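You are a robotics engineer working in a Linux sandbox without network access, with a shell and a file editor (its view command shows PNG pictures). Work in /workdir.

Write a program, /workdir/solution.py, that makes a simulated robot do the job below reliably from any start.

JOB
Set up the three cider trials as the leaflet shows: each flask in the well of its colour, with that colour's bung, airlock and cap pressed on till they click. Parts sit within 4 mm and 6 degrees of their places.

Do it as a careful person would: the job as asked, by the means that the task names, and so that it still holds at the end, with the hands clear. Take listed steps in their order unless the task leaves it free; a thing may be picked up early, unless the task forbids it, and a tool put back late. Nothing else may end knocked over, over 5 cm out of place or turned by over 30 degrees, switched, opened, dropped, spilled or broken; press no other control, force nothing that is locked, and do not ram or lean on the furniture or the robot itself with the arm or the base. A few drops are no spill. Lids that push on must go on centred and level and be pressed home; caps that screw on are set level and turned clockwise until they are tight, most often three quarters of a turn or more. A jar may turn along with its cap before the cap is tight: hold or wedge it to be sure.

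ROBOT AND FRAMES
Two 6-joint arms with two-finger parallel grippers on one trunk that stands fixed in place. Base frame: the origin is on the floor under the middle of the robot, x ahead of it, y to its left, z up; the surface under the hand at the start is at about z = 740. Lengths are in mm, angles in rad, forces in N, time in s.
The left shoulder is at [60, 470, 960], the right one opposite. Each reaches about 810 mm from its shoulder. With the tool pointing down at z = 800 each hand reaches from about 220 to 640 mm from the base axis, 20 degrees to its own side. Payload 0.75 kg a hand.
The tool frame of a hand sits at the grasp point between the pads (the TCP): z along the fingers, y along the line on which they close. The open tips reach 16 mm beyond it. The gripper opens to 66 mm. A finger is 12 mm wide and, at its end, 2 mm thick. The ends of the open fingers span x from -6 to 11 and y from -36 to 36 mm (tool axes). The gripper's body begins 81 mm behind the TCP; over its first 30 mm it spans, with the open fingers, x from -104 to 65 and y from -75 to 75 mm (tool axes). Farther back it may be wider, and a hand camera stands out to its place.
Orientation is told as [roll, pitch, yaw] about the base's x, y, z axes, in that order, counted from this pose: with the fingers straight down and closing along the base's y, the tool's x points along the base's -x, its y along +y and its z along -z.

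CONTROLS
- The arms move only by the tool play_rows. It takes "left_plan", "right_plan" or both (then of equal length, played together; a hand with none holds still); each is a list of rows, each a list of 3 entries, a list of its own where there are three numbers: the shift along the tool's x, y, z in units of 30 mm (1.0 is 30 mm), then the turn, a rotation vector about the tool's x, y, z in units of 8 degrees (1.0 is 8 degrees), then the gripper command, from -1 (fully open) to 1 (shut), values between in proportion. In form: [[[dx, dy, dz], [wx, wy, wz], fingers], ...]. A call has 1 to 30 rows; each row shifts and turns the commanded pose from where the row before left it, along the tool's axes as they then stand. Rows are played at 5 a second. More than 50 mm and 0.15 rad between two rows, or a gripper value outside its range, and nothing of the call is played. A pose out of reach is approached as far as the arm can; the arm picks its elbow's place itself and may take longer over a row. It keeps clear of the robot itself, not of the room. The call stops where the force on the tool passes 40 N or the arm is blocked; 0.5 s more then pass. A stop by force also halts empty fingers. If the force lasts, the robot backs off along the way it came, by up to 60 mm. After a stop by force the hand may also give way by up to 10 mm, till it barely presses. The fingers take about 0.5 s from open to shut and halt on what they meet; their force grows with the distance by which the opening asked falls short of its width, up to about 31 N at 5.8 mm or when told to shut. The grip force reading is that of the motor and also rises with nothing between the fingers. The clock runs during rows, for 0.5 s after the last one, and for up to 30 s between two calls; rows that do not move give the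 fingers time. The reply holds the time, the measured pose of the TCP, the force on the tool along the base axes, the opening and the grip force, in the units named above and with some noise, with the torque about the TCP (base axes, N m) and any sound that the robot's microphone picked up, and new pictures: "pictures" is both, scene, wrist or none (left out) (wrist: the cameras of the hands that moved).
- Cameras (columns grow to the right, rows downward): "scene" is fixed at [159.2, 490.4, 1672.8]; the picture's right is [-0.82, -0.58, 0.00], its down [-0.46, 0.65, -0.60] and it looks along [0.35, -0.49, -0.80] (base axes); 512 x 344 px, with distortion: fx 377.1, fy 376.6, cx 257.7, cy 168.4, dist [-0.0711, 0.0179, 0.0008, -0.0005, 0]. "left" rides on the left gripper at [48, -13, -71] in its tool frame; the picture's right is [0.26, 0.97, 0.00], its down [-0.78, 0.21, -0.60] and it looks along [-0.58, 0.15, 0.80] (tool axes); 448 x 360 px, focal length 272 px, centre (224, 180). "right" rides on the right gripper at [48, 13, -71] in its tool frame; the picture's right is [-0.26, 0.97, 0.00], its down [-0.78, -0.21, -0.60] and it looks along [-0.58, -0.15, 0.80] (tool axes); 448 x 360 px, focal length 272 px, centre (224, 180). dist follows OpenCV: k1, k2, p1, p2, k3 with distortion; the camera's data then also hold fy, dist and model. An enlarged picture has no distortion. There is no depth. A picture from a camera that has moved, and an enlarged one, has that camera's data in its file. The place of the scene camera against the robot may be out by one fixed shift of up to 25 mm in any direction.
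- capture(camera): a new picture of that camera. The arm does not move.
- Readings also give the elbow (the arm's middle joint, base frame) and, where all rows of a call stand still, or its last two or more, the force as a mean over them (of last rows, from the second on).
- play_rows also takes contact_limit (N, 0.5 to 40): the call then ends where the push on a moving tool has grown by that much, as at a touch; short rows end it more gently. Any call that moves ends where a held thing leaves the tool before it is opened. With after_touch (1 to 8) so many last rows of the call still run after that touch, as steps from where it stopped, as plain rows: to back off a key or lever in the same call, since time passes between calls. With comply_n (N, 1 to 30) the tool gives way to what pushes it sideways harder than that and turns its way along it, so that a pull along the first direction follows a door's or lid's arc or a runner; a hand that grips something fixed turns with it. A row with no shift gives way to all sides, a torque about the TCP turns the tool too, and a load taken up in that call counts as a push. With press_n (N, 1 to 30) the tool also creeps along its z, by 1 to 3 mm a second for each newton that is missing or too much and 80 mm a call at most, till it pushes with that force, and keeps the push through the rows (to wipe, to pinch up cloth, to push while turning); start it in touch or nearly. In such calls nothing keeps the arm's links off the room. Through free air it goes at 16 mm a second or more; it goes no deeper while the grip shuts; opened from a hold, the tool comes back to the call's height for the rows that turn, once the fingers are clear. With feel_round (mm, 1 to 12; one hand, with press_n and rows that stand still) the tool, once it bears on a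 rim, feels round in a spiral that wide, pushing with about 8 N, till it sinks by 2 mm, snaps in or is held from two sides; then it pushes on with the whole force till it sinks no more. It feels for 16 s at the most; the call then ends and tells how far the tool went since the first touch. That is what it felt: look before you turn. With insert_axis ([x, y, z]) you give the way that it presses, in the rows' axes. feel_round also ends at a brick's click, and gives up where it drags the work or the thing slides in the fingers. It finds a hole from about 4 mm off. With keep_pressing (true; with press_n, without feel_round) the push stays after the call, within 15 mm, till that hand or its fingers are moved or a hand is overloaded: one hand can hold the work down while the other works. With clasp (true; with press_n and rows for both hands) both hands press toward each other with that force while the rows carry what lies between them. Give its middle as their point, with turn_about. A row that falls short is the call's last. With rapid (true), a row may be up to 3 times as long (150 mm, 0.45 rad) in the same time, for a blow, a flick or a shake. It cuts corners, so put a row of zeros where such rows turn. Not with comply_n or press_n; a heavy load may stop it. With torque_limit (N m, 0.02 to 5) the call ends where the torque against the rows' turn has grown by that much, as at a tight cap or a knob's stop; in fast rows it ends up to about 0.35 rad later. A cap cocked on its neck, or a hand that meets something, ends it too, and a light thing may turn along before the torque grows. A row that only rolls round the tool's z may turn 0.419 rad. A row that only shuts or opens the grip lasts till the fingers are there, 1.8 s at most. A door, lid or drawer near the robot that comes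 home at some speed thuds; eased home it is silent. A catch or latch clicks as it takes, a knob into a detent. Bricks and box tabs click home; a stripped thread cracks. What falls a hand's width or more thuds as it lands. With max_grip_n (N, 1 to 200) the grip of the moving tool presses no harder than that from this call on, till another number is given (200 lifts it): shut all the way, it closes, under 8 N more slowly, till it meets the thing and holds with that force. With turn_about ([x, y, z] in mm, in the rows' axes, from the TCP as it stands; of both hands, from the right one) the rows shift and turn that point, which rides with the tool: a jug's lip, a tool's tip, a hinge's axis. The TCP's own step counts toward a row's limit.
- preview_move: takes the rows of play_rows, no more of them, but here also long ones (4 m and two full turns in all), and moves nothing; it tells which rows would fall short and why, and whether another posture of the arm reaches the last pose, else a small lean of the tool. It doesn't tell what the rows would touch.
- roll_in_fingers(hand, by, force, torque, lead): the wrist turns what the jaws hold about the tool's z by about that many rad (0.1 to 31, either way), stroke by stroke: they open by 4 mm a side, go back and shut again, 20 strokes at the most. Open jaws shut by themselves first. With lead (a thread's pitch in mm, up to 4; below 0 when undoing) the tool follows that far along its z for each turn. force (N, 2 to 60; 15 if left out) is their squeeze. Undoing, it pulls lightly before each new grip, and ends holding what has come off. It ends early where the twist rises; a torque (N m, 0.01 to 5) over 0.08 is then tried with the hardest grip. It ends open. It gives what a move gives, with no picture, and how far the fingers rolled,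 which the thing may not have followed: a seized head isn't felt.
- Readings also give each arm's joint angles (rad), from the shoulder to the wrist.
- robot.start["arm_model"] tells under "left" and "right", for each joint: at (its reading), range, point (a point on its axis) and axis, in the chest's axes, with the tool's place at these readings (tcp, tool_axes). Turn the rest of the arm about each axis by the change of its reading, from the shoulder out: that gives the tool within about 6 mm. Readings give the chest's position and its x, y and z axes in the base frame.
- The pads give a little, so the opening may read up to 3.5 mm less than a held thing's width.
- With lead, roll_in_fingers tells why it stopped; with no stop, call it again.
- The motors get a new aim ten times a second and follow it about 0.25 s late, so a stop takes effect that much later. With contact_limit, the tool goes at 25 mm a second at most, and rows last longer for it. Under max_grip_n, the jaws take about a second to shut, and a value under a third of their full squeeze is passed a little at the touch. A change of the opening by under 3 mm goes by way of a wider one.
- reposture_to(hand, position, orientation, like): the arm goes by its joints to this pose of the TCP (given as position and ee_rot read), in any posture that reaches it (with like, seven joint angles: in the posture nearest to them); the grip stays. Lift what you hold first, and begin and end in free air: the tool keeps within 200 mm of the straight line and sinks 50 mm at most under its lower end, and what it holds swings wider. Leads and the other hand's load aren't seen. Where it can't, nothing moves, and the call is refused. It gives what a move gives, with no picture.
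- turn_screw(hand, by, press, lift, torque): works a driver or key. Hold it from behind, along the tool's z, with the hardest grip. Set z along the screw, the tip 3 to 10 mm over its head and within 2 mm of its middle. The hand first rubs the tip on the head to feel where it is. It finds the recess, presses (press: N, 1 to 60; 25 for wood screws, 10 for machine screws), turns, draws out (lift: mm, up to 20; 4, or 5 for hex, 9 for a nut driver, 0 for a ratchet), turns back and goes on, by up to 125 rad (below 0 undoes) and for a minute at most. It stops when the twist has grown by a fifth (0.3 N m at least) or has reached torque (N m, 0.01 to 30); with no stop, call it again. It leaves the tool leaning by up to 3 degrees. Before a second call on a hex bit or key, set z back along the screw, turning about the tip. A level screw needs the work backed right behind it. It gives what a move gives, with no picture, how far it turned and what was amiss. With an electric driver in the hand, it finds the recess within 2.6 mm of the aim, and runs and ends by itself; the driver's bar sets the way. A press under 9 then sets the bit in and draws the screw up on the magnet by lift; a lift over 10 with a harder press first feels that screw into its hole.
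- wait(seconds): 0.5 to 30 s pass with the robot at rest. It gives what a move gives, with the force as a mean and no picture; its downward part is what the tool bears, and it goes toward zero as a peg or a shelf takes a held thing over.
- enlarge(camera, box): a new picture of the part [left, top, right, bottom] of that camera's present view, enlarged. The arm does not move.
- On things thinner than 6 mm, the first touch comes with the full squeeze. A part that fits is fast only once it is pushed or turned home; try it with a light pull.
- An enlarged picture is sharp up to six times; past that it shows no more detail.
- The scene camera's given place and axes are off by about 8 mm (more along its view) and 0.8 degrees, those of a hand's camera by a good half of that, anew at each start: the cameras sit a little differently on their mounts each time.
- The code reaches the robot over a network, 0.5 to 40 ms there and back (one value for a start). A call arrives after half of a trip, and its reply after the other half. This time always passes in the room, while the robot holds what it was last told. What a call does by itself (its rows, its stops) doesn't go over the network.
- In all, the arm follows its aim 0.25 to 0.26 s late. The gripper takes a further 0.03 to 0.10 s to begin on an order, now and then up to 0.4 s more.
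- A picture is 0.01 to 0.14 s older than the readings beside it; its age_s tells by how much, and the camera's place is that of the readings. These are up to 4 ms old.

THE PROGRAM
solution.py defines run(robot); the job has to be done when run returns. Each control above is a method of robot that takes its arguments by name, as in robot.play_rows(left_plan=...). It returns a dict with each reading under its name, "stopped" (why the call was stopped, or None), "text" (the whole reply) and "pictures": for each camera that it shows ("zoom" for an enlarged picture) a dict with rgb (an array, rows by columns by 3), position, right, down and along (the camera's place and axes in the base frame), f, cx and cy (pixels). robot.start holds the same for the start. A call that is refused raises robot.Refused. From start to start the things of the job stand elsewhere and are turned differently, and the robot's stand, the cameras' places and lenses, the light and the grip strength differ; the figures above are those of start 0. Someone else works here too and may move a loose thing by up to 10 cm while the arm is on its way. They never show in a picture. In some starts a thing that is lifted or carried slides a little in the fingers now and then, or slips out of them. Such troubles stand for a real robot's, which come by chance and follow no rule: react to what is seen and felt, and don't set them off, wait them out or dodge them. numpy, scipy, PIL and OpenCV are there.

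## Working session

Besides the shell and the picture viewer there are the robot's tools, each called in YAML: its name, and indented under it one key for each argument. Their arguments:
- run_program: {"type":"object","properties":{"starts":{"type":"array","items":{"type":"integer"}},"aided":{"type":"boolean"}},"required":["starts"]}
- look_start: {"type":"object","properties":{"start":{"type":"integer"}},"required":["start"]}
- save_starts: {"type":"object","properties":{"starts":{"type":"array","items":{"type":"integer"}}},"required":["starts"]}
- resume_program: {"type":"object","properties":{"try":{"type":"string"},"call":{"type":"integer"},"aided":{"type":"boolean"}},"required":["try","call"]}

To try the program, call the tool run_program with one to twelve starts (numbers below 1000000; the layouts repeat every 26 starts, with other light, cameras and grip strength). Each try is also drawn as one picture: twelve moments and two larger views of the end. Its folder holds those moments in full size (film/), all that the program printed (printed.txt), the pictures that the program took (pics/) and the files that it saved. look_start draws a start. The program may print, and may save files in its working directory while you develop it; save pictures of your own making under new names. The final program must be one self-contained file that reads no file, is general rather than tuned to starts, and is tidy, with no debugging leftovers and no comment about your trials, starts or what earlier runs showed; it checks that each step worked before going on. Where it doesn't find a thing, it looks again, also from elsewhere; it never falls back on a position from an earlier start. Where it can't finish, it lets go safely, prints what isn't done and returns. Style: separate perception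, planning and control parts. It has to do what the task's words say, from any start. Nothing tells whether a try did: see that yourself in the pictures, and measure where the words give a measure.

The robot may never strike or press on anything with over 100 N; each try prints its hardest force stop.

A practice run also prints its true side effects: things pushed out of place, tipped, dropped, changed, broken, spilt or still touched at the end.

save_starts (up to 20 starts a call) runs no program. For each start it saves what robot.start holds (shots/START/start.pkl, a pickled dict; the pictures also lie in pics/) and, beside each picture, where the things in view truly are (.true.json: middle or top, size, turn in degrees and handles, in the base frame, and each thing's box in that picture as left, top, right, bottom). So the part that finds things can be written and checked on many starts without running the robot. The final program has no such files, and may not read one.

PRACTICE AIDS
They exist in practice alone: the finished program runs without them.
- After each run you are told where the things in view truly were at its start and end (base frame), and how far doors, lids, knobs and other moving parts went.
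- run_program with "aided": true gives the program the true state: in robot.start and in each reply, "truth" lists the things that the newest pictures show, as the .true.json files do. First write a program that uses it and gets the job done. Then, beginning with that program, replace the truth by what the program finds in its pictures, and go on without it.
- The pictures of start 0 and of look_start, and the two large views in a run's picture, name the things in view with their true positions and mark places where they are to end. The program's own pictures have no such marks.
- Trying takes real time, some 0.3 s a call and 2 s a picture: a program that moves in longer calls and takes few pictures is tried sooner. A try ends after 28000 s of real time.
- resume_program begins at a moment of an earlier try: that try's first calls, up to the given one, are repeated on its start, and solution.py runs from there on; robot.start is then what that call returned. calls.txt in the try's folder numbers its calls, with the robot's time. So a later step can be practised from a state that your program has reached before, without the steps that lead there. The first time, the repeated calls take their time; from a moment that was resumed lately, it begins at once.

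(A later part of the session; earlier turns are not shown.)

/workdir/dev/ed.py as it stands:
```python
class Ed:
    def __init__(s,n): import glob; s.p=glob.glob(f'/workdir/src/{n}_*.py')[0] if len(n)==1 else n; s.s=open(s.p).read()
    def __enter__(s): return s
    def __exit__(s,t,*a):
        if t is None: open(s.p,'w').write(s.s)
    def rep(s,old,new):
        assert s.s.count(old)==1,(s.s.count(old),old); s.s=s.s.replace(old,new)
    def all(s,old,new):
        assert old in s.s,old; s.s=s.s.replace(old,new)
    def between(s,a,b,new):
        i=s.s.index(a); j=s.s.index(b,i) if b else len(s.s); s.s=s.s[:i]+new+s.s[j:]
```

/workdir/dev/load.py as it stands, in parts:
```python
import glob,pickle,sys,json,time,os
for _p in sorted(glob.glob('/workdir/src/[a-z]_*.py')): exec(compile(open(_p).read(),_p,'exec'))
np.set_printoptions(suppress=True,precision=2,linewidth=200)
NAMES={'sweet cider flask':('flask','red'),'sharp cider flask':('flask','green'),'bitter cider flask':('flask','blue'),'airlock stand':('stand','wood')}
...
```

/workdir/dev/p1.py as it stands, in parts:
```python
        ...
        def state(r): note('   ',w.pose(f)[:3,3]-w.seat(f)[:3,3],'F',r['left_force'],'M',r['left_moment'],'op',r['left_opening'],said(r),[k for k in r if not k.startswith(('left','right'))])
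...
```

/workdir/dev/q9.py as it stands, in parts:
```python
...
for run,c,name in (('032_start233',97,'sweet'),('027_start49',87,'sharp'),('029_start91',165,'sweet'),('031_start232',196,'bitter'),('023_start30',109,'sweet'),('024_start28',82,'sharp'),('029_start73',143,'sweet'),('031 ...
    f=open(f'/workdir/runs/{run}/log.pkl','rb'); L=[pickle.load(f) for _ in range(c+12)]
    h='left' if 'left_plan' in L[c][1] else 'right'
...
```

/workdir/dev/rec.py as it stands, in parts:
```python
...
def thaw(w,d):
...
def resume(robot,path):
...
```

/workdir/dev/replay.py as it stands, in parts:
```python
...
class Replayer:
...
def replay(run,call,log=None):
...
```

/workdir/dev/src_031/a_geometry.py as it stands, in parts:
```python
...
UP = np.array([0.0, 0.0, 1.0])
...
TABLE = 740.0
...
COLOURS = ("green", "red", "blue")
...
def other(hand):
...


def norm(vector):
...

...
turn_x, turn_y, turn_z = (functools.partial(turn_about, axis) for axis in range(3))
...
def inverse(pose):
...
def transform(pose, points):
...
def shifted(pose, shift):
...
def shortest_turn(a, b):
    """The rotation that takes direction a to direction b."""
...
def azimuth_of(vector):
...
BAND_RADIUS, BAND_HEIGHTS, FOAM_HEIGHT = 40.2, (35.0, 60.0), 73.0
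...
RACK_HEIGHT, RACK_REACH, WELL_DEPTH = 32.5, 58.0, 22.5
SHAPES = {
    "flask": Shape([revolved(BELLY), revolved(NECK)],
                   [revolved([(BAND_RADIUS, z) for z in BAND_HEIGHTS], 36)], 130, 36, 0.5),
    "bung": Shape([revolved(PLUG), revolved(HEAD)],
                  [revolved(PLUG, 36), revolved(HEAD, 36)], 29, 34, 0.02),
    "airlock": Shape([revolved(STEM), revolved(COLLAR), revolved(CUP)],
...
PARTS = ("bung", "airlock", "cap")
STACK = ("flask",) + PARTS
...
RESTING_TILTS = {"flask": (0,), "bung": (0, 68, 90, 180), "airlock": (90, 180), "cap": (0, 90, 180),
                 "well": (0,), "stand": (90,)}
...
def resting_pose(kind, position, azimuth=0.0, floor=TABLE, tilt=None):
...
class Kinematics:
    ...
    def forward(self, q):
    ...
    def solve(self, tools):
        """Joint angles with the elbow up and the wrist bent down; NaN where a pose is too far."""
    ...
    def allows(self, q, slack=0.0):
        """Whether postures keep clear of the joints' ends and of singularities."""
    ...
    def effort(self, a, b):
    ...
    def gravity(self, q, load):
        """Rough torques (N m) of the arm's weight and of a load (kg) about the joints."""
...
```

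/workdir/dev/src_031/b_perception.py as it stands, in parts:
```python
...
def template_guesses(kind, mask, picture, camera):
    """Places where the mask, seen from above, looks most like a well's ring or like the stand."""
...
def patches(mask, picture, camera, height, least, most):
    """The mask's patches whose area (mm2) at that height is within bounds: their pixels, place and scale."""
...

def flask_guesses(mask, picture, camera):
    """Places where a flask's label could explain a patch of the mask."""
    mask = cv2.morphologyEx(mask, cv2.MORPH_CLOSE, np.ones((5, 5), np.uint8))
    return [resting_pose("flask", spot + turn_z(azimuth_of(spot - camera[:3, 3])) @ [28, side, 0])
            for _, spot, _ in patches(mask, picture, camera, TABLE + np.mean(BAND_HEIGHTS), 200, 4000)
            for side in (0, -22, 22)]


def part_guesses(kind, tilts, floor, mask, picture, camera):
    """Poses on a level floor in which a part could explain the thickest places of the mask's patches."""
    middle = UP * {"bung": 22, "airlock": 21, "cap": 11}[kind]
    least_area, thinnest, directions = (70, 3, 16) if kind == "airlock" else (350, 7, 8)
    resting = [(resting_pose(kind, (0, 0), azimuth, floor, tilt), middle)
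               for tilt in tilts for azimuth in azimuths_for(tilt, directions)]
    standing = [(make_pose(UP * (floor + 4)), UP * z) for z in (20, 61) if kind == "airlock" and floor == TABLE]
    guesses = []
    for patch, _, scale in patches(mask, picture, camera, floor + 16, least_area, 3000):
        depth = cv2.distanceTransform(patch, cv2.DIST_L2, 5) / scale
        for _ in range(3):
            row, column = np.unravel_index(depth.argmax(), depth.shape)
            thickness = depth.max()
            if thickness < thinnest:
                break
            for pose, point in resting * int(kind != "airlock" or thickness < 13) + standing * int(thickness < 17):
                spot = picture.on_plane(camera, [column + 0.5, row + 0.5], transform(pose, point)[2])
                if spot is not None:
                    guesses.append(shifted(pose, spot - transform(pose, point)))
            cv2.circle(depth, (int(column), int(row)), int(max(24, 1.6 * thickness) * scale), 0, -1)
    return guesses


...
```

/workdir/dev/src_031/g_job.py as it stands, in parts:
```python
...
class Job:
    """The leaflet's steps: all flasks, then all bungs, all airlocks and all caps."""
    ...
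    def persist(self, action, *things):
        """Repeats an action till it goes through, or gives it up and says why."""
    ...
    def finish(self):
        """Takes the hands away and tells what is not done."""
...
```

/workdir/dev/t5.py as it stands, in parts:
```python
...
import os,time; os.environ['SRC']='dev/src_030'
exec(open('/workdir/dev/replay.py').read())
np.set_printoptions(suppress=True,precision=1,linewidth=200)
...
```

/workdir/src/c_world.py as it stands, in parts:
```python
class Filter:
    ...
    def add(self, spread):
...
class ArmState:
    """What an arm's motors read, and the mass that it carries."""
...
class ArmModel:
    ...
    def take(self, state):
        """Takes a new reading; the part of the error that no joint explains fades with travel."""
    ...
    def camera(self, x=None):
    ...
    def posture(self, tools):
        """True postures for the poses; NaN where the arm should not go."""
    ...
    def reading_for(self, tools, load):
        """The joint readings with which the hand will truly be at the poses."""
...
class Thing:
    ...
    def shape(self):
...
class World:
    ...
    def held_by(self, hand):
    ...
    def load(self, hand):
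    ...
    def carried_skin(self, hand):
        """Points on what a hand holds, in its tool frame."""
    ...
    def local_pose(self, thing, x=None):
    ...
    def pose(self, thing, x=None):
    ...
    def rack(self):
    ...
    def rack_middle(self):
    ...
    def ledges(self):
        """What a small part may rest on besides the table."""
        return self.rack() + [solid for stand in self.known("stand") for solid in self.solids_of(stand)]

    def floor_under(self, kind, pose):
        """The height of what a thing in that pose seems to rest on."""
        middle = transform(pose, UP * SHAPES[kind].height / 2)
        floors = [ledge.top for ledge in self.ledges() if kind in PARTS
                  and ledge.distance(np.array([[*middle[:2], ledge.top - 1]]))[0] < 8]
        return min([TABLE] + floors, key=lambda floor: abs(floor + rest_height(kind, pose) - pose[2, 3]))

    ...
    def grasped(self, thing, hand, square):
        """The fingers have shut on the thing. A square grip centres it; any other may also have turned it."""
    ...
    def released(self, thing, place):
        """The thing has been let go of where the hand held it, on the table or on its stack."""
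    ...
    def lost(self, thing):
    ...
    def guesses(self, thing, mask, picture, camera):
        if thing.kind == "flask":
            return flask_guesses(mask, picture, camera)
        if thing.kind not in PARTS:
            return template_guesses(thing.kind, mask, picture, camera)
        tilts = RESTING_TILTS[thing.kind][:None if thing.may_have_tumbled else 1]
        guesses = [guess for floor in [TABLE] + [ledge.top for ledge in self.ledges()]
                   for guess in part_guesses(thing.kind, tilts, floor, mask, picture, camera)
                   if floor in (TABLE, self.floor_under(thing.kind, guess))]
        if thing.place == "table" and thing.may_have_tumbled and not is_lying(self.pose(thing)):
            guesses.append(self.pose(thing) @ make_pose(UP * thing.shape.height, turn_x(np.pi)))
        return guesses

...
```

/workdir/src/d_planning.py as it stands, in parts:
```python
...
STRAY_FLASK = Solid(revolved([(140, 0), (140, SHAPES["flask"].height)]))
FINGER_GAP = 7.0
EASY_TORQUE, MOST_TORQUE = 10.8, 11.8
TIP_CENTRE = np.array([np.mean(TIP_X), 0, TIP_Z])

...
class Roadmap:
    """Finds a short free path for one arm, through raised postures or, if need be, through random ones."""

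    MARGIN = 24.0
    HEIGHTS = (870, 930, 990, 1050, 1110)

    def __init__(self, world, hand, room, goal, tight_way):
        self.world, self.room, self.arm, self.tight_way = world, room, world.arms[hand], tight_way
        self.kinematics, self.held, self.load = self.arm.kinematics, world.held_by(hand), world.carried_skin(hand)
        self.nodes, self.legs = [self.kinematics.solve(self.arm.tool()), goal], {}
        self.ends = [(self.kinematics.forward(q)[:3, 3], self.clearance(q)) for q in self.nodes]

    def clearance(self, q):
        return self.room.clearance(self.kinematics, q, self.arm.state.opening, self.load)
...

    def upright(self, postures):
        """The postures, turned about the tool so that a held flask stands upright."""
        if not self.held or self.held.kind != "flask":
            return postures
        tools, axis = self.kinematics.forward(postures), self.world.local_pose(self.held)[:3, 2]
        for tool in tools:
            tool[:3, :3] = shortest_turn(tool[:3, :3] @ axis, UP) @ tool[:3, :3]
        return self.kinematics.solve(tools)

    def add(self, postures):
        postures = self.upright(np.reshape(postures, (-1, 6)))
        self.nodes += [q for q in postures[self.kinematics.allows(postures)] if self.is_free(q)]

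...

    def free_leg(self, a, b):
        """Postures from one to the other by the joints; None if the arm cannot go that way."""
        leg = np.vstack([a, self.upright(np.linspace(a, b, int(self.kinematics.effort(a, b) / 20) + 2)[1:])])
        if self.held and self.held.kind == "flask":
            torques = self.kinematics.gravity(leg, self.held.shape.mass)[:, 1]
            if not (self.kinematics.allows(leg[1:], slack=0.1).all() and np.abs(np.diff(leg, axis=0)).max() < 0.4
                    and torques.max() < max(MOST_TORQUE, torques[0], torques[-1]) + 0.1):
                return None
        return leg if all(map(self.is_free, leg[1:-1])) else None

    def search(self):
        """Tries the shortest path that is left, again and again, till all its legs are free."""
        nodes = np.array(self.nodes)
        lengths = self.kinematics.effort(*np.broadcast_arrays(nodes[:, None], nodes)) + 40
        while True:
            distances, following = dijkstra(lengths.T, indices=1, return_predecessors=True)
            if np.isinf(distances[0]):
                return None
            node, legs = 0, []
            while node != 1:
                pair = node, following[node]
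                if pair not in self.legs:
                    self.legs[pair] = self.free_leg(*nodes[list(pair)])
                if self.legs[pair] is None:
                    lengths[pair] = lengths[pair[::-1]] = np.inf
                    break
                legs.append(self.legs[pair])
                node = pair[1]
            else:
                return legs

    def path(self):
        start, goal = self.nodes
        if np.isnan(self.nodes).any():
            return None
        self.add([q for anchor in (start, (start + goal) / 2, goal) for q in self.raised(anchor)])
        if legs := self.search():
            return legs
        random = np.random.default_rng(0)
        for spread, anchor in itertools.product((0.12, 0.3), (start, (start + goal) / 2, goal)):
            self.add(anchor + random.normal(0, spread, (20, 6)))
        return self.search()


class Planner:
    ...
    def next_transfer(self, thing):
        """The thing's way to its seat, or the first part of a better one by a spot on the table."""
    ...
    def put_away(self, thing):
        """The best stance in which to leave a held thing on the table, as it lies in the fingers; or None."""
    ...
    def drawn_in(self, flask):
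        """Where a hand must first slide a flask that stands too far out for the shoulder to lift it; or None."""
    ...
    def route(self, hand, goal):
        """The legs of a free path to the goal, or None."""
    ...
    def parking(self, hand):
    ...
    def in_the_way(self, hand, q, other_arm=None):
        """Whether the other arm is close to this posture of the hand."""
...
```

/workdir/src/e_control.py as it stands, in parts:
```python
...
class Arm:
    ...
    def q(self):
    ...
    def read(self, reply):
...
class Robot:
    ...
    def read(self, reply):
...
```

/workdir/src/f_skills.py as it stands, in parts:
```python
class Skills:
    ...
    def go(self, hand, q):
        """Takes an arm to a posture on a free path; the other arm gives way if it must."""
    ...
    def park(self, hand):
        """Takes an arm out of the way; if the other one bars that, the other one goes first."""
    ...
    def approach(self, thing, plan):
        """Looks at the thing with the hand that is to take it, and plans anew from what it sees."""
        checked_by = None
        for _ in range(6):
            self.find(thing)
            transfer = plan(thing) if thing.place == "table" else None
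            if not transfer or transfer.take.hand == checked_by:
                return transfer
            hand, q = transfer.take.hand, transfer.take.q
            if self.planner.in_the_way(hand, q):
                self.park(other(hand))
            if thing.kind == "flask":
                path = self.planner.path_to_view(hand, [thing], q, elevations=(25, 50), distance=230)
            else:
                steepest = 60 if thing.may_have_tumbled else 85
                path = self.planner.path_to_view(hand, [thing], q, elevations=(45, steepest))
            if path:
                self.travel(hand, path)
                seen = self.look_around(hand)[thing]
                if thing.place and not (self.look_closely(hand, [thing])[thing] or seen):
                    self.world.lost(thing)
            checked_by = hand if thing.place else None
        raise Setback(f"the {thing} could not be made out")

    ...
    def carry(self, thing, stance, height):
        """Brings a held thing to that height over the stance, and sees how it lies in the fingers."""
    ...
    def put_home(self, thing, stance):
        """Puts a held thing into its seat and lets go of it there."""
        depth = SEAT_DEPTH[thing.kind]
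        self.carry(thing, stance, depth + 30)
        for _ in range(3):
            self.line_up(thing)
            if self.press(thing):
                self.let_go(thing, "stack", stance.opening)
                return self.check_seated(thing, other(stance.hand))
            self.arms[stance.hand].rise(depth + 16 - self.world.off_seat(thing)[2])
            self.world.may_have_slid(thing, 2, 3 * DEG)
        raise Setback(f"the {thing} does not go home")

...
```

View /workdir/dev/m.png

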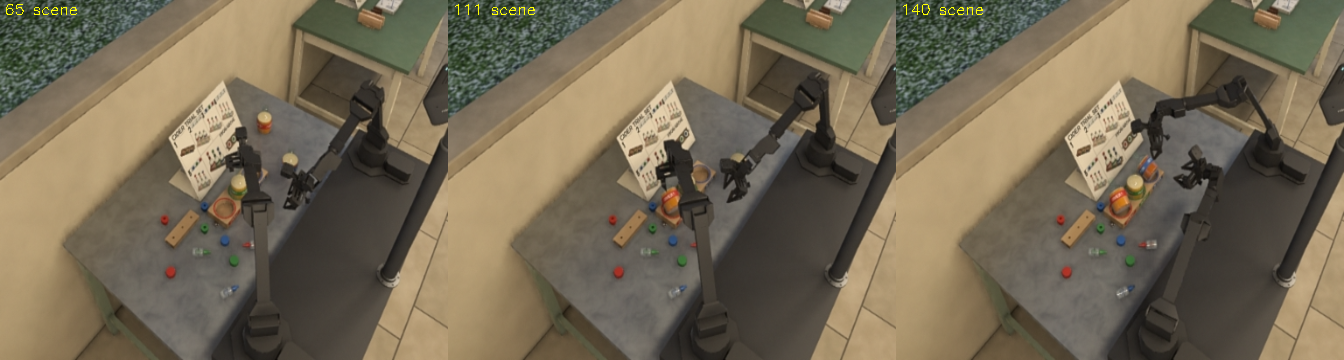

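```bash
cd /workdir && python - <<'E'
import re,glob,numpy as np
L=[];M=[]
for f in sorted(glob.glob('runs/02[3-9]*/notes.txt')+glob.glob('runs/03[01]*/notes.txt')):
    st=0;last=None
    for l in open(f):
        if re.match(r'put_home \w+ flask',l): st=1; tr=None
        elif st and 'travel' in l and tr is None and ' n=' in l and 0: pass
        elif st and (m:=re.search(r'close \w+ \w+ flask=True.*over seat \[([^\]]*)\]',l)):
            last=[float(x) for x in m.group(1).split()]; st+=1
            if st==3: L.append((last[2]-22.5,f,l[:6])); st=0
        elif 'SETBACK' in l: st=0
L.sort(); z=np.array([l[0] for l in L]); print(len(z),np.percentile(z,[0,1,5,25,50,75,95,100]).round(1))
for l in L[:8]: print(l)
E
```

```text
214 [ 7.   7.7 10.1 12.5 13.7 15.1 18.6 20.9]
(7.050000000000001, 'runs/023_start30/notes.txt', '[131] ')
(7.550000000000001, 'runs/027_start31/notes.txt', '[280] ')
(7.57, 'runs/031_start213/notes.txt', '[175] ')
(8.5, 'runs/023_start26/notes.txt', '[178] ')
(9.14, 'runs/027_start32/notes.txt', '[177] ')
(9.399999999999999, 'runs/031_start230/notes.txt', '[135] ')
(9.729999999999997, 'runs/023_start41/notes.txt', '[174] ')
(9.799999999999997, 'runs/023_start30/notes.txt', '[165] ')
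```

```bash
cd /workdir && python - <<'E'
exec(open('/workdir/dev/ed.py').read())
with Ed('d') as e:
    e.rep('''FINGER_GAP = 7.0
''','''FINGER_GAP = 7.0
CARRYING_GAP = {"flask": 20, "bung": 30, "airlock": 30, "cap": 30}  # Over the mouth into which each is to go.
''')
    e.rep('''    """Finds a short free path for one arm, through raised postures or, if need be, through random ones."""
''','''    """Finds a short free path for one arm, through raised postures or, if need be, through random ones.

    A flask is kept upright, and as low as the rack allows, so that it would not fall far.
    """
''')
    e.rep('''        self.world, self.room, self.arm, self.tight_way = world, room, world.arms[hand], tight_way
        self.kinematics, self.held, self.load = self.arm.kinematics, world.held_by(hand), world.carried_skin(hand)
        self.nodes, self.legs = [self.kinematics.solve(self.arm.tool()), goal], {}
''','''        self.room, self.arm, self.tight_way = room, world.arms[hand], tight_way
        self.kinematics, self.load, self.flask = self.arm.kinematics, world.carried_skin(hand), None
        if (held := world.held_by(hand)) and held.kind == "flask":
            self.flask = world.local_pose(held)
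            self.low = TABLE + RACK_HEIGHT + CARRYING_GAP["flask"] + inverse(self.flask)[2, 3]
            self.load = transform(self.flask, np.maximum(held.shape.skin, [-np.inf, -np.inf, self.SKIMMING]))
        self.nodes, self.legs = [self.kinematics.solve(self.arm.tool()), goal], {}
''')
    e.rep('''    MARGIN = 24.0
''','''    MARGIN = 24.0
    SKIMMING = 8.0  # A flask's foot may pass over things by this much closer than the margin.
''')
    e.between('''    def upright(self, postures):''','''    def add(self, postures):''','''    def upright(self, postures, heights=None):
        """The postures, turned about the tool so that a held flask stands upright, and then at the heights."""
        if self.flask is None:
            return postures
        tools = self.kinematics.forward(postures)
        for tool in tools:
            tool[:3, :3] = shortest_turn(tool[:3, :3] @ self.flask[:3, 2], UP) @ tool[:3, :3]
        if heights is not None:
            tools[:, 2, 3] = heights
        return self.kinematics.solve(tools)

''')
    e.between('''    def free_leg(self, a, b):''','''    def search(self):''','''    def lowered(self, q):
        """The posture at the height for carrying a flask, nearer in and farther out."""
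        tool, outward = self.kinematics.forward(q), turn_z(q[0])[:, 0] * np.arange(-180, 181, 45)[:, None]
        return self.arm.posture(shifted(tool, outward + UP * (self.low - tool[2, 3])))

    def heights(self, postures):
        return self.kinematics.forward(np.array(postures))[:, 2, 3]

    def free_leg(self, a, b):
        """Postures from one to the other by the joints; None if the arm cannot go that way."""
        count = int(self.kinematics.effort(a, b) / 20) + 2
        leg = np.vstack([a, self.upright(np.linspace(a, b, count), np.linspace(*self.heights([a, b]), count))[1:]])
        if self.flask is not None:
            torques = self.kinematics.gravity(leg, SHAPES["flask"].mass)[:, 1]
            if not (self.kinematics.allows(leg[1:], slack=0.1).all() and np.abs(np.diff(leg, axis=0)).max() < 0.4
                    and torques.max() < max(MOST_TORQUE, torques[0], torques[-1]) + 0.1):
                return None
        return leg if all(map(self.is_free, leg[1:-1])) else None

''')
    e.rep('''nodes[:, None], nodes)) + 40
''','''nodes[:, None], nodes)) + 40
        if self.flask is not None:
            rises = (self.heights(nodes) - self.low).clip(0)
            lengths *= 1 + (rises[:, None] + rises) / 80
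''')
    e.rep('''        if legs := self.search():
            return legs
''','''        if self.flask is not None:
            self.add([self.lowered(anchor) for anchor in np.linspace(start, goal, 6)])
        if legs := self.search():
            return legs
''')
with Ed('f') as e:
    e.rep("self.carry(thing, stance, depth + 30)","self.carry(thing, stance, depth + CARRYING_GAP[thing.kind])")
    e.rep("            if self.planner.in_the_way(hand, q):\n                self.park(other(hand))\n            if thing.kind","            if thing.kind == \"flask\" or self.planner.in_the_way(hand, q):\n                self.park(other(hand))\n            if thing.kind")
with Ed('c') as e:
    e.rep('''if kind in PARTS
                  and ledge''','''if kind in STACK
                  and ledge''')
    e.rep('"""What a small part may rest on besides the table."""','"""What a dropped thing may rest on besides the table."""')
    e.between('''        if thing.kind == "flask":
            return flask_guesses(mask, picture, camera)''','''        if thing.place == "table" and thing.may_have_tumbled and not is_lying''','''        if thing.kind not in STACK:
            return template_guesses(thing.kind, mask, picture, camera)
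        tilts, guesses = RESTING_TILTS[thing.kind][:None if thing.may_have_tumbled else 1], []
        ledges = self.ledges() if thing.kind in PARTS else self.rack() * thing.may_have_tumbled
        for floor in [TABLE] + [ledge.top for ledge in ledges]:
            poses = (flask_guesses(floor, mask, picture, camera) if thing.kind == "flask"
                     else part_guesses(thing.kind, tilts, floor, mask, picture, camera))
            guesses += [pose for pose in poses if floor in (TABLE, self.floor_under(thing.kind, pose))]
        if thing.kind == "flask":
            return guesses
''')
with Ed('b') as e:
    e.between('def flask_guesses(','def part_guesses(','''def flask_guesses(floor, mask, picture, camera):
    """Places on a level floor where a flask's label could explain a patch of the mask."""
    mask = cv2.morphologyEx(mask, cv2.MORPH_CLOSE, np.ones((5, 5), np.uint8))
    return [resting_pose("flask", spot + turn_z(azimuth_of(spot - camera[:3, 3])) @ [28, side, 0], floor=floor)
            for _, spot, _ in patches(mask, picture, camera, floor + np.mean(BAND_HEIGHTS), 200, 4000)
            for side in (0, -22, 22)]


''')
E
cat > dev/lr.py <<'E'
# low routes: for each flask carry in the logs, the old and the new route's top height
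import sys,time,re
exec(open('/workdir/dev/replay.py').read())
np.set_printoptions(suppress=True,precision=2,linewidth=200)
for run in sys.argv[1:]:
    log0=pickle.load(open(f'/workdir/runs/{run}/log.pkl','rb')); 
    for p in sorted(glob.glob(f'/workdir/runs/{run}/cp_[0-9]*_flask.pkl')):
        cp=pickle.load(open(p,'rb')); R=Replayer([log0],0,1); job=Job(R); w=thaw(job.world,cp['world']); pl=job.planner
        t=w.things['flask',p.split('_')[-2]]
        if t.place!='table': continue
        for _ in range(2):
            tr=pl.next_transfer(t)
            if not tr: break
            h=tr.take.hand; a=w.arms[h]; o=w.arms[other(h)]
            o.state=ArmState(pl.parking(other(h)),66,o.state.torques)
            def put(tool,load): q=a.reading_for(tool,load); a.state=ArmState(q,34,a.kinematics.gravity(q,load))
            put(tr.take.tool,0); w.grasped(t,h,True)
            d=pl.drawn_in(t); put(shifted(a.tool() if d is None else d,45*UP),0.5)
            st=tr.bring or pl.put_away(t); H=WELL_DEPTH+CARRYING_GAP['flask'] if tr.bring else 40
            t0=time.time(); path=pl.route(h,a.kinematics.solve(shifted(st.tool,UP*H)))
            if path is None: print(run,t,'NO PATH'); break
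            P=a.kinematics.forward(np.vstack(path))[:,:3,3]
            print(run,t,h,'home' if tr.bring else 'relay',len(path),'legs top %.0f length %.0f direct %.0f cpu %.1f'%(P[:,2].max(),np.linalg.norm(np.diff(P,axis=0),axis=1).sum(),norm(P[0]-P[-1]),time.time()-t0))
            if tr.bring: break
            put(st.tool,0.5); w.released(t,'table'); a.state=ArmState(pl.parking(h),66,a.state.torques)
E
python dev/lr.py $(cd runs; ls -d 031* 030* | head -14)
```

```text
030_start208 green flask right home 3 legs top 914 length 482 direct 432 cpu 0.2
030_start208 red flask right relay 2 legs top 911 length 459 direct 444 cpu 0.1
030_start208 red flask left home 3 legs top 914 length 340 direct 278 cpu 0.3
030_start208 blue flask right home 1 legs top 912 length 207 direct 203 cpu 0.1
030_start209 red flask right relay 2 legs top 912 length 498 direct 486 cpu 0.1
030_start209 red flask left home 2 legs top 912 length 214 direct 200 cpu 0.1
030_start209 blue flask right home 2 legs top 912 length 188 direct 187 cpu 0.1
030_start209 green flask left home 1 legs top 914 length 171 direct 169 cpu 0.0
030_start218 red flask right relay 3 legs top 1050 length 608 direct 366 cpu 0.6
030_start218 red flask left home 3 legs top 930 length 233 direct 189 cpu 0.1
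030_start218 blue flask right home 1 legs top 912 length 168 direct 165 cpu 0.0
030_start218 green flask right home 2 legs top 914 length 622 direct 405 cpu 0.7
030_start219 red flask right relay 1 legs top 904 length 184 direct 183 cpu 0.1
030_start219 red flask left home 2 legs top 914 length 322 direct 312 cpu 0.1
030_start219 blue flask right home 2 legs top 914 length 160 direct 159 cpu 0.1
030_start219 green flask right home 2 legs top 914 length 378 direct 354 cpu 0.1
030_start220 green flask right home 3 legs top 1050 length 747 direct 473 cpu 1.4
030_start220 red flask right home 4 legs top 1050 length 552 direct 336 cpu 1.3
030_start220 blue flask right home 2 legs top 911 length 158 direct 157 cpu 0.1
030_start222 blue flask right home 1 legs top 912 length 308 direct 296 cpu 0.1
030_start222 green flask right home 2 legs top 914 length 317 direct 312 cpu 0.1
030_start222 red flask right relay 1 legs top 904 length 273 direct 264 cpu 0.0
030_start222 red flask left home 2 legs top 913 length 242 direct 237 cpu 0.1
030_start223 green flask left home 1 legs top 914 length 226 direct 222 cpu 0.0
030_start223 red flask left home 2 legs top 913 length 186 direct 176 cpu 0.1
030_start223 red flask right relay 2 legs top 911 length 283 direct 276 cpu 0.1
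030_start223 red flask left home 2 legs top 912 length 245 direct 231 cpu 0.1
030_start223 blue flask right home 2 legs top 914 length 111 direct 110 cpu 0.1
030_start225 green flask left home 2 legs top 913 length 169 direct 168 cpu 0.1
030_start225 red flask right relay 2 legs top 911 length 308 direct 303 cpu 0.1
030_start225 red flask left home 2 legs top 911 length 355 direct 308 cpu 0.2
030_start225 blue flask right home 1 legs top 913 length 294 direct 292 cpu 0.0
030_start226 red flask right relay 2 legs top 911 length 552 direct 536 cpu 0.1
030_start226 red flask left home 2 legs top 913 length 252 direct 245 cpu 0.1
030_start226 blue flask right home 2 legs top 912 length 212 direct 212 cpu 0.1
030_start226 green flask right home 3 legs top 930 length 450 direct 425 cpu 0.4
030_start227 blue flask right home 2 legs top 913 length 139 direct 139 cpu 0.0
030_start227 green flask right home 3 legs top 914 length 411 direct 348 cpu 0.2
030_start227 red flask right relay 1 legs top 904 length 198 direct 195 cpu 0.1
030_start227 red flask left home 2 legs top 913 length 287 direct 274 cpu 0.1
030_start228 green flask right home 2 legs top 914 length 417 direct 409 cpu 0.1
030_start228 red flask right relay 2 legs top 911 length 247 direct 243 cpu 0.1
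030_start228 red flask left home 2 legs top 914 length 275 direct 273 cpu 0.1
030_start228 blue flask right home 1 legs top 913 length 183 direct 182 cpu 0.0
030_start229 red flask right relay 2 legs top 911 length 455 direct 449 cpu 0.1
030_start229 red flask left home 3 legs top 912 length 276 direct 254 cpu 0.2
030_start229 blue flask right home 2 legs top 913 length 156 direct 155 cpu 0.1
030_start229 green flask left home 1 legs top 914 length 205 direct 203 cpu 0.0
031_start210 red flask right home 3 legs top 1050 length 676 direct 444 cpu 0.8
031_start210 blue flask right home 1 legs top 913 length 96 direct 96 cpu 0.0
031_start210 green flask right home 4 legs top 913 length 470 direct 402 cpu 0.5
031_start211 red flask right relay 3 legs top 911 length 240 direct 233 cpu 0.1
031_start211 red flask left home 3 legs top 912 length 292 direct 252 cpu 0.2
031_start211 blue flask right home 1 legs top 914 length 157 direct 156 cpu 0.0
031_start211 green flask right relay 5 legs top 1050 length 626 direct 396 cpu 0.6
031_start211 green flask left home 2 legs top 913 length 171 direct 169 cpu 0.1
```

```bash
cd /workdir && python - <<'E'
import pickle,cv2,numpy as np
f=open('runs/031_start210/log.pkl','rb'); ims=[]
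for c in range(45):
    n,k,r=pickle.load(f)
    if n=='capture' and c>=28 and len(ims)<4: ims.append(cv2.resize(list(r['pictures'].values())[0]['rgb'][::-1,::-1,::-1],None,fx=1.6,fy=1.6,interpolation=cv2.INTER_CUBIC))
cv2.imwrite('dev/m.png',np.vstack([np.hstack(ims[:2]),np.hstack(ims[2:])]))
E
ls dev/*.png shots 2>/dev/null | head -30; grep -n "^COLOURS" -B2 -A2 src/a_geometry.py; grep -rl "enlarge" runs/00[1-3]*/calls.txt | head
```

```text
dev/a.png
dev/g.png
dev/m.png
dev/m0.png
dev/m1.png
dev/m2.png
dev/ramp.png
dev/sv_007_start0.png
dev/sv_007_start12.png
dev/sv_007_start13.png
dev/sv_007_start16.png
dev/sv_007_start17.png
dev/sv_007_start2.png
dev/sv_007_start20.png
dev/sv_007_start23.png
dev/sv_007_start3.png
dev/sv_007_start5.png
dev/sv_007_start8.png
dev/sv_007_start9.png

shots:
0
1
10
11
12
13
14
15
16
35-HANDS = ("left", "right")
36-SIDE = {"left": 1, "right": -1}
37:COLOURS = ("green", "red", "blue")
38-FINGERS_DOWN = np.diag([-1.0, 1.0, -1.0])
39-FULL_OPENING = 66.0grep: runs/00[1-3]*/calls.txt: No such file or directory
```

View /workdir/dev/m.png

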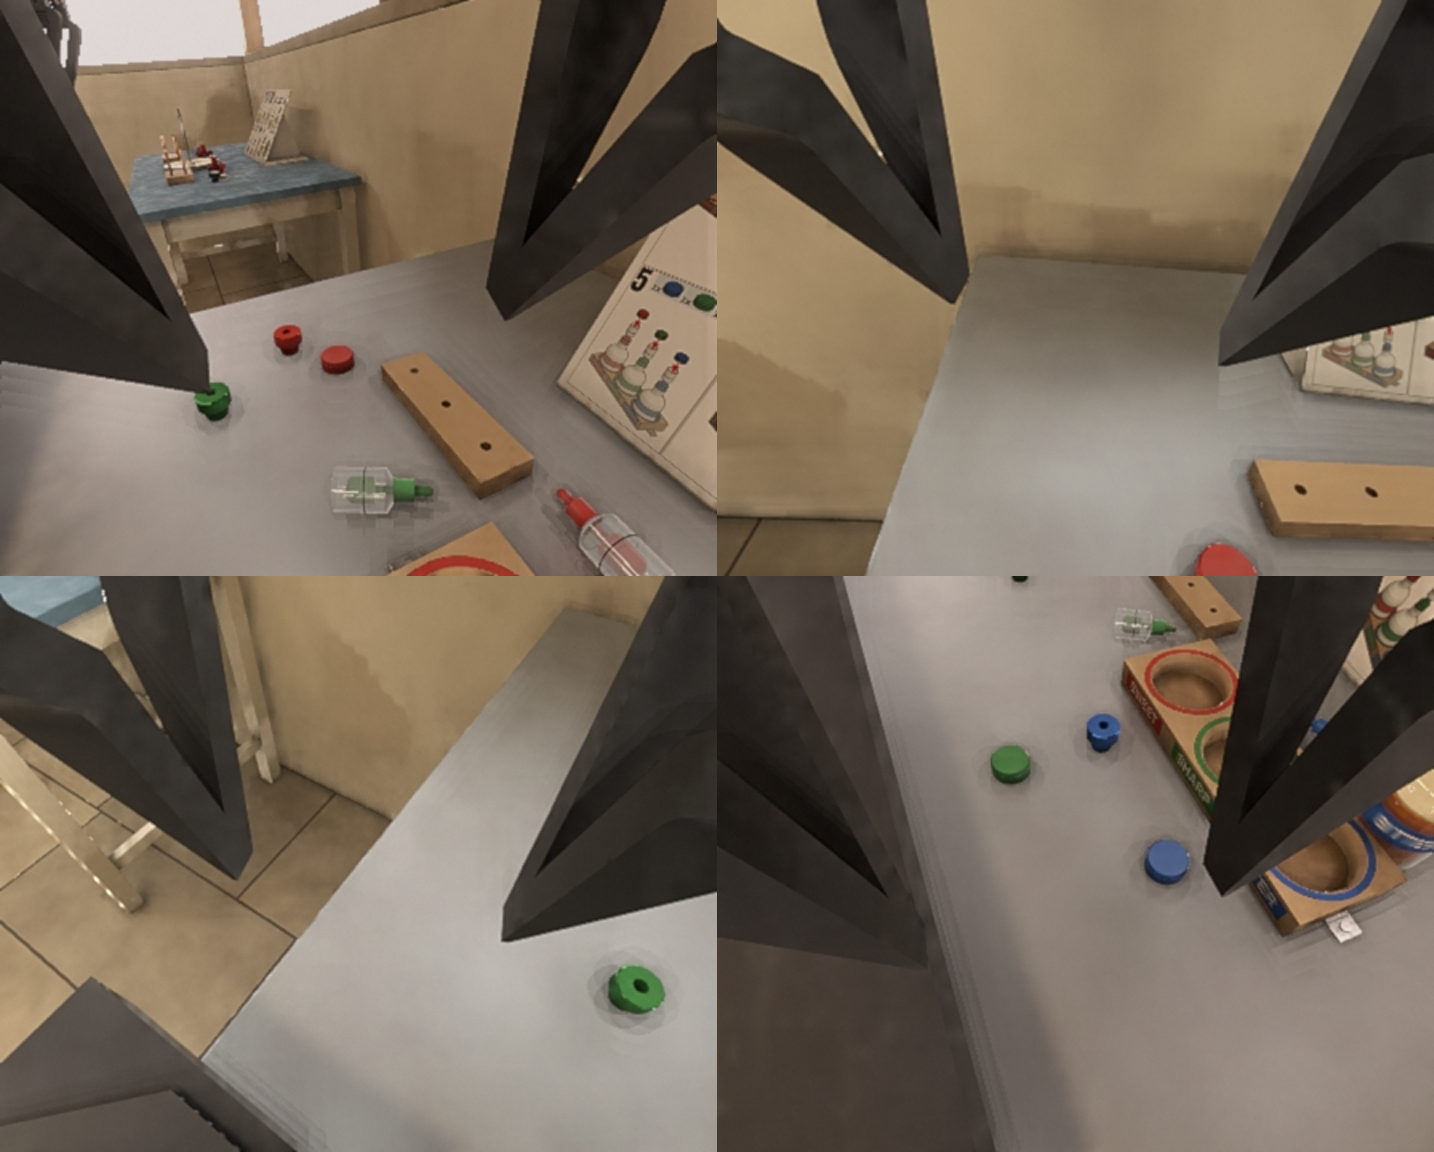

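```bash
cd /workdir && cat > dev/lr2.py <<'E'
import sys,time,re
exec(open('/workdir/dev/replay.py').read())
np.set_printoptions(suppress=True,precision=2,linewidth=200)
runs={}
for p in sorted(glob.glob('/workdir/runs/02[3-9]*/cp_*_green_flask.pkl')+glob.glob('/workdir/runs/03[01]*/cp_*_green_flask.pkl')):
    run=p.split('/')[-2]; k=int(run.split('start')[1])%26
    if k not in runs or runs[k].split('/')[-2]!=run or int(p.split('cp_')[1].split('_')[0])<int(runs[k].split('cp_')[1].split('_')[0]): runs[k]=p
for k,p in sorted(runs.items()):
    run=p.split('/')[-2]; log0=pickle.load(open(f'/workdir/runs/{run}/log.pkl','rb'))
    cp=pickle.load(open(p,'rb')); R=Replayer([log0],0,1); job=Job(R); w=thaw(job.world,cp['world']); pl=job.planner
    fl=[w.things['flask',c] for c in COLOURS]; out=[]
    if any(t.place!='table' for t in fl): print(k,'skip'); continue
    pos=' '.join(f'{t.colour[0]}{w.pose(t)[:2,3].round()}' for t in fl)+f' rack {w.rack_middle()[:2].round()}'
    if sys.argv[1]=='near': fl.sort(key=lambda t:norm(w.pose(t)[:2,3]-w.rack_middle()[:2]+[float(sys.argv[2]),0]))
    for t in fl:
        for _ in range(3):
            tr=pl.next_transfer(t)
            if not tr: out.append('NOTR'); break
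            h=tr.take.hand; a=w.arms[h]; o=w.arms[other(h)]
            o.state=ArmState(pl.parking(other(h)),66,o.state.torques)
            def put(tool,load): q=a.reading_for(tool,load); a.state=ArmState(q,34,a.kinematics.gravity(q,load))
            put(tr.take.tool,0); w.grasped(t,h,True)
            d=pl.drawn_in(t); put(shifted(a.tool() if d is None else d,45*UP),0.5)
            st=tr.bring or pl.put_away(t); H=WELL_DEPTH+CARRYING_GAP['flask'] if tr.bring else 40
            path=pl.route(h,a.kinematics.solve(shifted(st.tool,UP*H)))
            if path is None: out.append('NOPATH'); break
            P=a.kinematics.forward(np.vstack(path))[:,:3,3]; top=P[:,2].max()
            out.append(f'{t.colour[0]}{h[0].upper()}{st.cost:.1f}'+(f'[HIGH {top:.0f}]' if top>935 else ''))
            put(st.tool,0.5); w.released(t,'stack' if tr.bring else 'table'); a.state=ArmState(pl.parking(h),66,a.state.torques)
            if tr.bring: break
    print(k,pos,' '.join(out),flush=True)
E
(python dev/lr2.py same > dev/o1.txt &  python dev/lr2.py near 150 > dev/o2.txt; wait); cat dev/o1.txt; echo; cut -d']' -f5- dev/o2.txt | nl -v0
```

```text
0 g[ 594. -474.] r[ 559. -330.] b[ 340. -166.] rack [541. -47.] gR0.9 rR0.1 rL0.7 bR0.2
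1 g[321.  22.] r[ 616. -395.] b[ 370. -249.] rack [489.   5.] gL0.6 rR0.1 rL0.1 bR0.1
2 g[ 454. -495.] r[ 611. -415.] b[ 590. -209.] rack [494. -98.] gR0.2 rR1.2[HIGH 1050] bR0.2
3 g[ 564. -340.] r[ 426. -226.] b[ 545. -161.] rack [495.  96.] gR0.1[HIGH 1050] gL0.2 rR0.1 rL0.1 bR0.7
4 g[ 615. -276.] r[ 352. -162.] b[ 403. -295.] rack [496.   1.] gR0.8 rR0.1 rL0.2 bR0.2
5 g[ 628. -406.] r[ 462. -378.] b[ 587. -193.] rack [491. -96.] gR0.1 rR0.8[HIGH 1050] bR0.3
6 g[ 642. -335.] r[ 478. -377.] b[ 398. -121.] rack [540. -55.] gR0.6 rR0.1 rL0.7 bR0.1
7 g[ 573. -529.] r[ 374. -391.] b[ 579. -366.] rack [ 495. -100.] gR0.1[HIGH 1050] rR0.8[HIGH 1050] bR0.1
8 g[383. -49.] r[ 411. -212.] b[663.  43.] rack [548. 150.] gL0.3 rR0.1 rL0.1 bL2.2
9 g[ 683. -284.] r[ 489. -355.] b[313. -97.] rack [503.   0.] gR0.7 rR0.1 rL0.9[HIGH 1050] bR0.1
10 g[ 495. -398.] r[ 545. -267.] b[333. -94.] rack [497.   6.] gR1.1 rR0.3[HIGH 1050] rL0.1 bR0.1
11 g[ 583. -404.] r[ 382. -233.] b[ 643. -285.] rack [544. -54.] gR0.8 rR0.1 rL0.8 bR0.3
12 g[ 518. -619.] r[ 430. -356.] b[ 597. -405.] rack [ 541. -150.] gR0.2[HIGH 1050] rR0.7[HIGH 1050] bR0.1
13 g[ 456. -549.] r[ 417. -320.] b[ 561. -496.] rack [ 548. -197.] gR0.1 rR0.7[HIGH 1050] bR0.1
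14 g[ 607. -297.] r[ 370. -198.] b[ 444. -405.] rack [496.  -6.] gR0.8 rR0.1 rL0.2 bR0.1
15 g[274.  -0.] r[ 439. -245.] b[ 605. -121.] rack [496.   3.] gR0.9 rR0.1 rL0.1 bR0.5
16 g[ 654. -599.] r[ 297. -305.] b[ 400. -512.] rack [ 488. -202.] gR0.3 rR0.2[HIGH 1050] bR0.1
17 g[348.  20.] r[ 461. -230.] b[ 753. -199.] rack [493. 102.] gL0.1 rR0.1 rL0.1 bR2.3
18 g[ 378. -409.] r[ 603. -399.] b[ 327. -243.] rack [496.  -3.] gR0.7 rR0.1 rL0.1 bR0.1
19 g[ 578. -339.] r[ 314. -232.] b[ 591. -213.] rack [498.  -2.] gR0.8 rR0.1 rL0.1 bR0.2
20 g[ 448. -445.] r[ 368. -165.] b[ 634. -315.] rack [543. -48.] gR1.0 rR0.4 rL0.7 bR0.3
21 g[297. -48.] r[ 560. -345.] b[ 607. -211.] rack [493.   4.] gL0.8 rR0.1 rL0.1 bR0.3
22 g[ 672. -389.] r[ 394. -396.] b[ 598. -244.] rack [494. -98.] gR0.4 rR0.8[HIGH 1050] bR0.2
23 g[ 549. -355.] r[ 385. -254.] b[ 393. -136.] rack [494.  -1.] gR0.8 rR0.1 rL0.2 bR0.1
24 g[ 605. -234.] r[ 578. -407.] b[ 349. -297.] rack [ 493. -148.] gR0.2 rR0.4[HIGH 1050] bR0.1
25 g[ 540. -401.] r[ 446. -276.] b[336. -15.] rack [489.  -0.] gR0.8 rR0.1 rL0.4[HIGH 1050] bR0.1

     0	 bR0.2 rR0.1 rL0.6 gR0.9[HIGH 1050]
     1	 gL0.6 bR0.1 rR0.1 rL0.1
     2	 bR0.2 gR0.2[HIGH 1110] rR1.2[HIGH 1050]
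     3	 bR0.7 rR0.1 rL0.1 gR0.1 gL0.2
     4	 rR0.1 rL0.2 bR0.2 gR0.8
     5	 bR0.3 rR0.8 gR0.1[HIGH 1050]
     6	 bR0.1 rR0.1 rL0.7 gR0.6[HIGH 1050]
     7	 rR0.8 bR0.1 gR0.1[HIGH 1110]
     8	 gL0.3 bL2.2 rR0.1 rL0.1
     9	 bR0.1 rR0.1 rL0.3 gR0.7
    10	 bR0.1 rR0.1 rL0.1 gR1.1[HIGH 1050]
    11	 rR0.1 rL0.8 bR0.3 gR0.8[HIGH 1050]
    12	 rR0.7 bR0.1 gR0.2[HIGH 1110]
    13	 rR0.7 bR0.1 gR0.1[HIGH 1050]
    14	 rR0.1 rL0.2 gR0.8 bR0.1
    15	 gR0.9 rR0.1 rL0.1 bR0.5
    16	 rR0.2 bR0.1 gR0.3[HIGH 1050]
    17	 gL0.1 rR0.1 rL0.1 bR2.3
    18	 bR0.1 gR0.7[HIGH 1050] rR0.1 rL0.1
    19	 rR0.1 rL0.1 bR0.2 gR0.8[HIGH 1050]
    20	 rR0.4 rL0.7 bR0.3 gR1.0[HIGH 1110]
    21	 gL0.8 bR0.3 rR0.1 rL0.1
    22	 bR0.2 rR0.8 gR0.4
    23	 bR0.1 rR0.1 rL0.2 gR0.8[HIGH 1050]
    24	 bR0.1 gR0.2 rR0.4[HIGH 1050]
    25	 bR0.1 rR0.1 rL0.1 gR0.8[HIGH 1050]
```

```bash
cd /workdir && python - <<'E'
exec(open('/workdir/dev/ed.py').read())
with Ed('d') as e:
    e.between('''    def lowered(self, q):''','''    def heights(self''','''    def lowered(self, start, goal):
        """Postures at the height for carrying a flask, spread between the two and some way around them."""
        first, last = sorted([start, goal], key=lambda q: q[0])
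        for waist in np.arange(first[0] - 0.25, last[0] + 0.3, 0.1):
            q = np.array([waist, *(np.interp(waist, (first[0], last[0]), ends) for ends in zip(first[1:], last[1:]))])
            tool, outward = self.kinematics.forward(q), turn_z(waist)[:, 0] * np.arange(-200, 161, 40)[:, None]
            yield self.arm.posture(shifted(tool, outward + UP * (self.low - tool[2, 3])))

''')
    e.rep("self.add([self.lowered(anchor) for anchor in np.linspace(start, goal, 6)])","self.add(list(self.lowered(start, goal)))")
E
sed -i "s/path=pl.route(h,a.kin/t0=time.time(); path=pl.route(h,a.kin/; s/if top>935 else ''))/if top>935 else '')+(f'({time.time()-t0:.0f}s)' if time.time()-t0>2 else ''))/" dev/lr2.py; python dev/lr2.py same
```

```text
0 g[ 594. -474.] r[ 559. -330.] b[ 340. -166.] rack [541. -47.] gR0.9 rR0.1 rL0.7 bR0.2
1 g[321.  22.] r[ 616. -395.] b[ 370. -249.] rack [489.   5.] gL0.6 rR0.1 rL0.1 bR0.1
2 g[ 454. -495.] r[ 611. -415.] b[ 590. -209.] rack [494. -98.] gR0.2 rR1.2 bR0.2
3 g[ 564. -340.] r[ 426. -226.] b[ 545. -161.] rack [495.  96.] gR0.1(3s) gL0.2 rR0.1 rL0.1 bR0.7
4 g[ 615. -276.] r[ 352. -162.] b[ 403. -295.] rack [496.   1.] gR0.8 rR0.1 rL0.2 bR0.2
5 g[ 628. -406.] r[ 462. -378.] b[ 587. -193.] rack [491. -96.] gR0.1 rR0.8 bR0.3
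6 g[ 642. -335.] r[ 478. -377.] b[ 398. -121.] rack [540. -55.] gR0.6 rR0.1 rL0.7 bR0.1
7 g[ 573. -529.] r[ 374. -391.] b[ 579. -366.] rack [ 495. -100.] gR0.1[HIGH 1050](10s) rR0.8 bR0.1
8 g[383. -49.] r[ 411. -212.] b[663.  43.] rack [548. 150.] gL0.3 rR0.1 rL0.1 bL2.2
9 g[ 683. -284.] r[ 489. -355.] b[313. -97.] rack [503.   0.] gR0.7 rR0.1 rL0.9[HIGH 1050] bR0.1
10 g[ 495. -398.] r[ 545. -267.] b[333. -94.] rack [497.   6.] gR1.1(2s) rR0.3[HIGH 990] rL0.1 bR0.1
11 g[ 583. -404.] r[ 382. -233.] b[ 643. -285.] rack [544. -54.] gR0.8 rR0.1 rL0.8 bR0.3
12 g[ 518. -619.] r[ 430. -356.] b[ 597. -405.] rack [ 541. -150.] gR0.2[HIGH 1050](9s) rR0.7 bR0.1
13 g[ 456. -549.] r[ 417. -320.] b[ 561. -496.] rack [ 548. -197.] gR0.1 rR0.7 bR0.1
14 g[ 607. -297.] r[ 370. -198.] b[ 444. -405.] rack [496.  -6.] gR0.8 rR0.1 rL0.2 bR0.1
15 g[274.  -0.] r[ 439. -245.] b[ 605. -121.] rack [496.   3.] gR0.9 rR0.1 rL0.1 bR0.5
16 g[ 654. -599.] r[ 297. -305.] b[ 400. -512.] rack [ 488. -202.] gR0.3 rR0.2 bR0.1
17 g[348.  20.] r[ 461. -230.] b[ 753. -199.] rack [493. 102.] gL0.1 rR0.1 rL0.1 bR2.3
18 g[ 378. -409.] r[ 603. -399.] b[ 327. -243.] rack [496.  -3.] gR0.7 rR0.1 rL0.1 bR0.1
19 g[ 578. -339.] r[ 314. -232.] b[ 591. -213.] rack [498.  -2.] gR0.8 rR0.1 rL0.1 bR0.2
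20 g[ 448. -445.] r[ 368. -165.] b[ 634. -315.] rack [543. -48.] gR1.0 rR0.4 rL0.7 bR0.3
21 g[297. -48.] r[ 560. -345.] b[ 607. -211.] rack [493.   4.] gL0.8 rR0.1 rL0.1 bR0.3
22 g[ 672. -389.] r[ 394. -396.] b[ 598. -244.] rack [494. -98.] gR0.4 rR0.8 bR0.2
23 g[ 549. -355.] r[ 385. -254.] b[ 393. -136.] rack [494.  -1.] gR0.8 rR0.1 rL0.2 bR0.1
24 g[ 605. -234.] r[ 578. -407.] b[ 349. -297.] rack [ 493. -148.] gR0.2 rR0.4 bR0.1
25 g[ 540. -401.] r[ 446. -276.] b[336. -15.] rack [489.  -0.] gR0.8 rR0.1 rL0.4[HIGH 1050] bR0.1
```

```bash
cd /workdir && python - <<'E'
import re,glob,numpy as np
e=[]
for f in sorted(glob.glob('runs/02[79]*/notes.txt')+glob.glob('runs/03[01]*/notes.txt')):
    for l in open(f):
        if l.startswith('survey'): e+=[int(x) for x in re.findall(r'[rgb]f:(\d+)',l)]
print(len(e),np.percentile(e,[50,75,90,97,100]),sorted(e)[-10:])
E
cat > dev/res2.py <<'E'
def _run(robot):
    path=open('/workdir/dev/arg.txt').read().strip()
    job=Job.__new__(Job); sk,cp=resume(robot,path); job.skills=sk; job.world,job.planner=sk.world,sk.planner
    job.steps=[job.world.things['flask',c] for c in COLOURS]; job.brought_forward=set()
    for t in job.steps:
        if t.trust>10: job.world.lost(t); t.trust=0
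    for t in job.steps:
        if not t.place: job.persist(job.install,t)
    job.finish()
E
cat dev/res.py; ls runs/032_start236/cp* runs/032_start238/cp*
```

```text
144 [ 4.    6.    9.   10.71 12.  ] [10, 10, 10, 10, 10, 11, 11, 11, 12, 12]
FLASKPICS=False
def _run(robot):
    path=open('/workdir/dev/arg.txt').read().split()[0]
    sk,cp=resume(robot,path); job=Job.__new__(Job)
    job.skills,job.world,job.planner=sk,sk.world,sk.planner
    job.steps=[job.world.things[k,c] for k in STACK for c in COLOURS]; job.brought_forward,job.reasons=set(),{}
    sk.survey=lambda: None
    try: job.do()
    finally: job.finish()
runs/032_start236/cp_119_dropped_blue.pkl
runs/032_start236/cp_64_dropped_green.pkl
runs/032_start236/cp_92_dropped_red.pkl
runs/032_start236/cp_survey.pkl
runs/032_start238/cp_116_dropped_red.pkl
runs/032_start238/cp_143_dropped_blue.pkl
runs/032_start238/cp_69_dropped_green.pkl
runs/032_start238/cp_survey.pkl
```

```bash
cd /workdir && python - <<'E'
import pickle,cv2,numpy as np,glob
ims=[]
for run in ('032_start234','032_start235','032_start236','032_start237','033_start238'):
    L=[];f=open(f'runs/{run}/log.pkl','rb')
    while 1:
        try: L.append(pickle.load(f))
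        except EOFError: break
    for p in sorted(glob.glob(f'runs/{run}/cp_*dropped*')):
        c=int(p.split('cp_')[1].split('_')[0])-1
        im=cv2.resize(list(L[c][2]['pictures'].values())[0]['rgb'][::-1,::-1,::-1],(336,270)); cv2.putText(im,f'{run[-3:]} {c}',(4,14),0,0.5,(0,255,255)); ims.append(im)
cv2.imwrite('dev/m.png',np.vstack([np.hstack(ims[i:i+5]) for i in (0,5,10)]))
E
```

```text
(no output)
```

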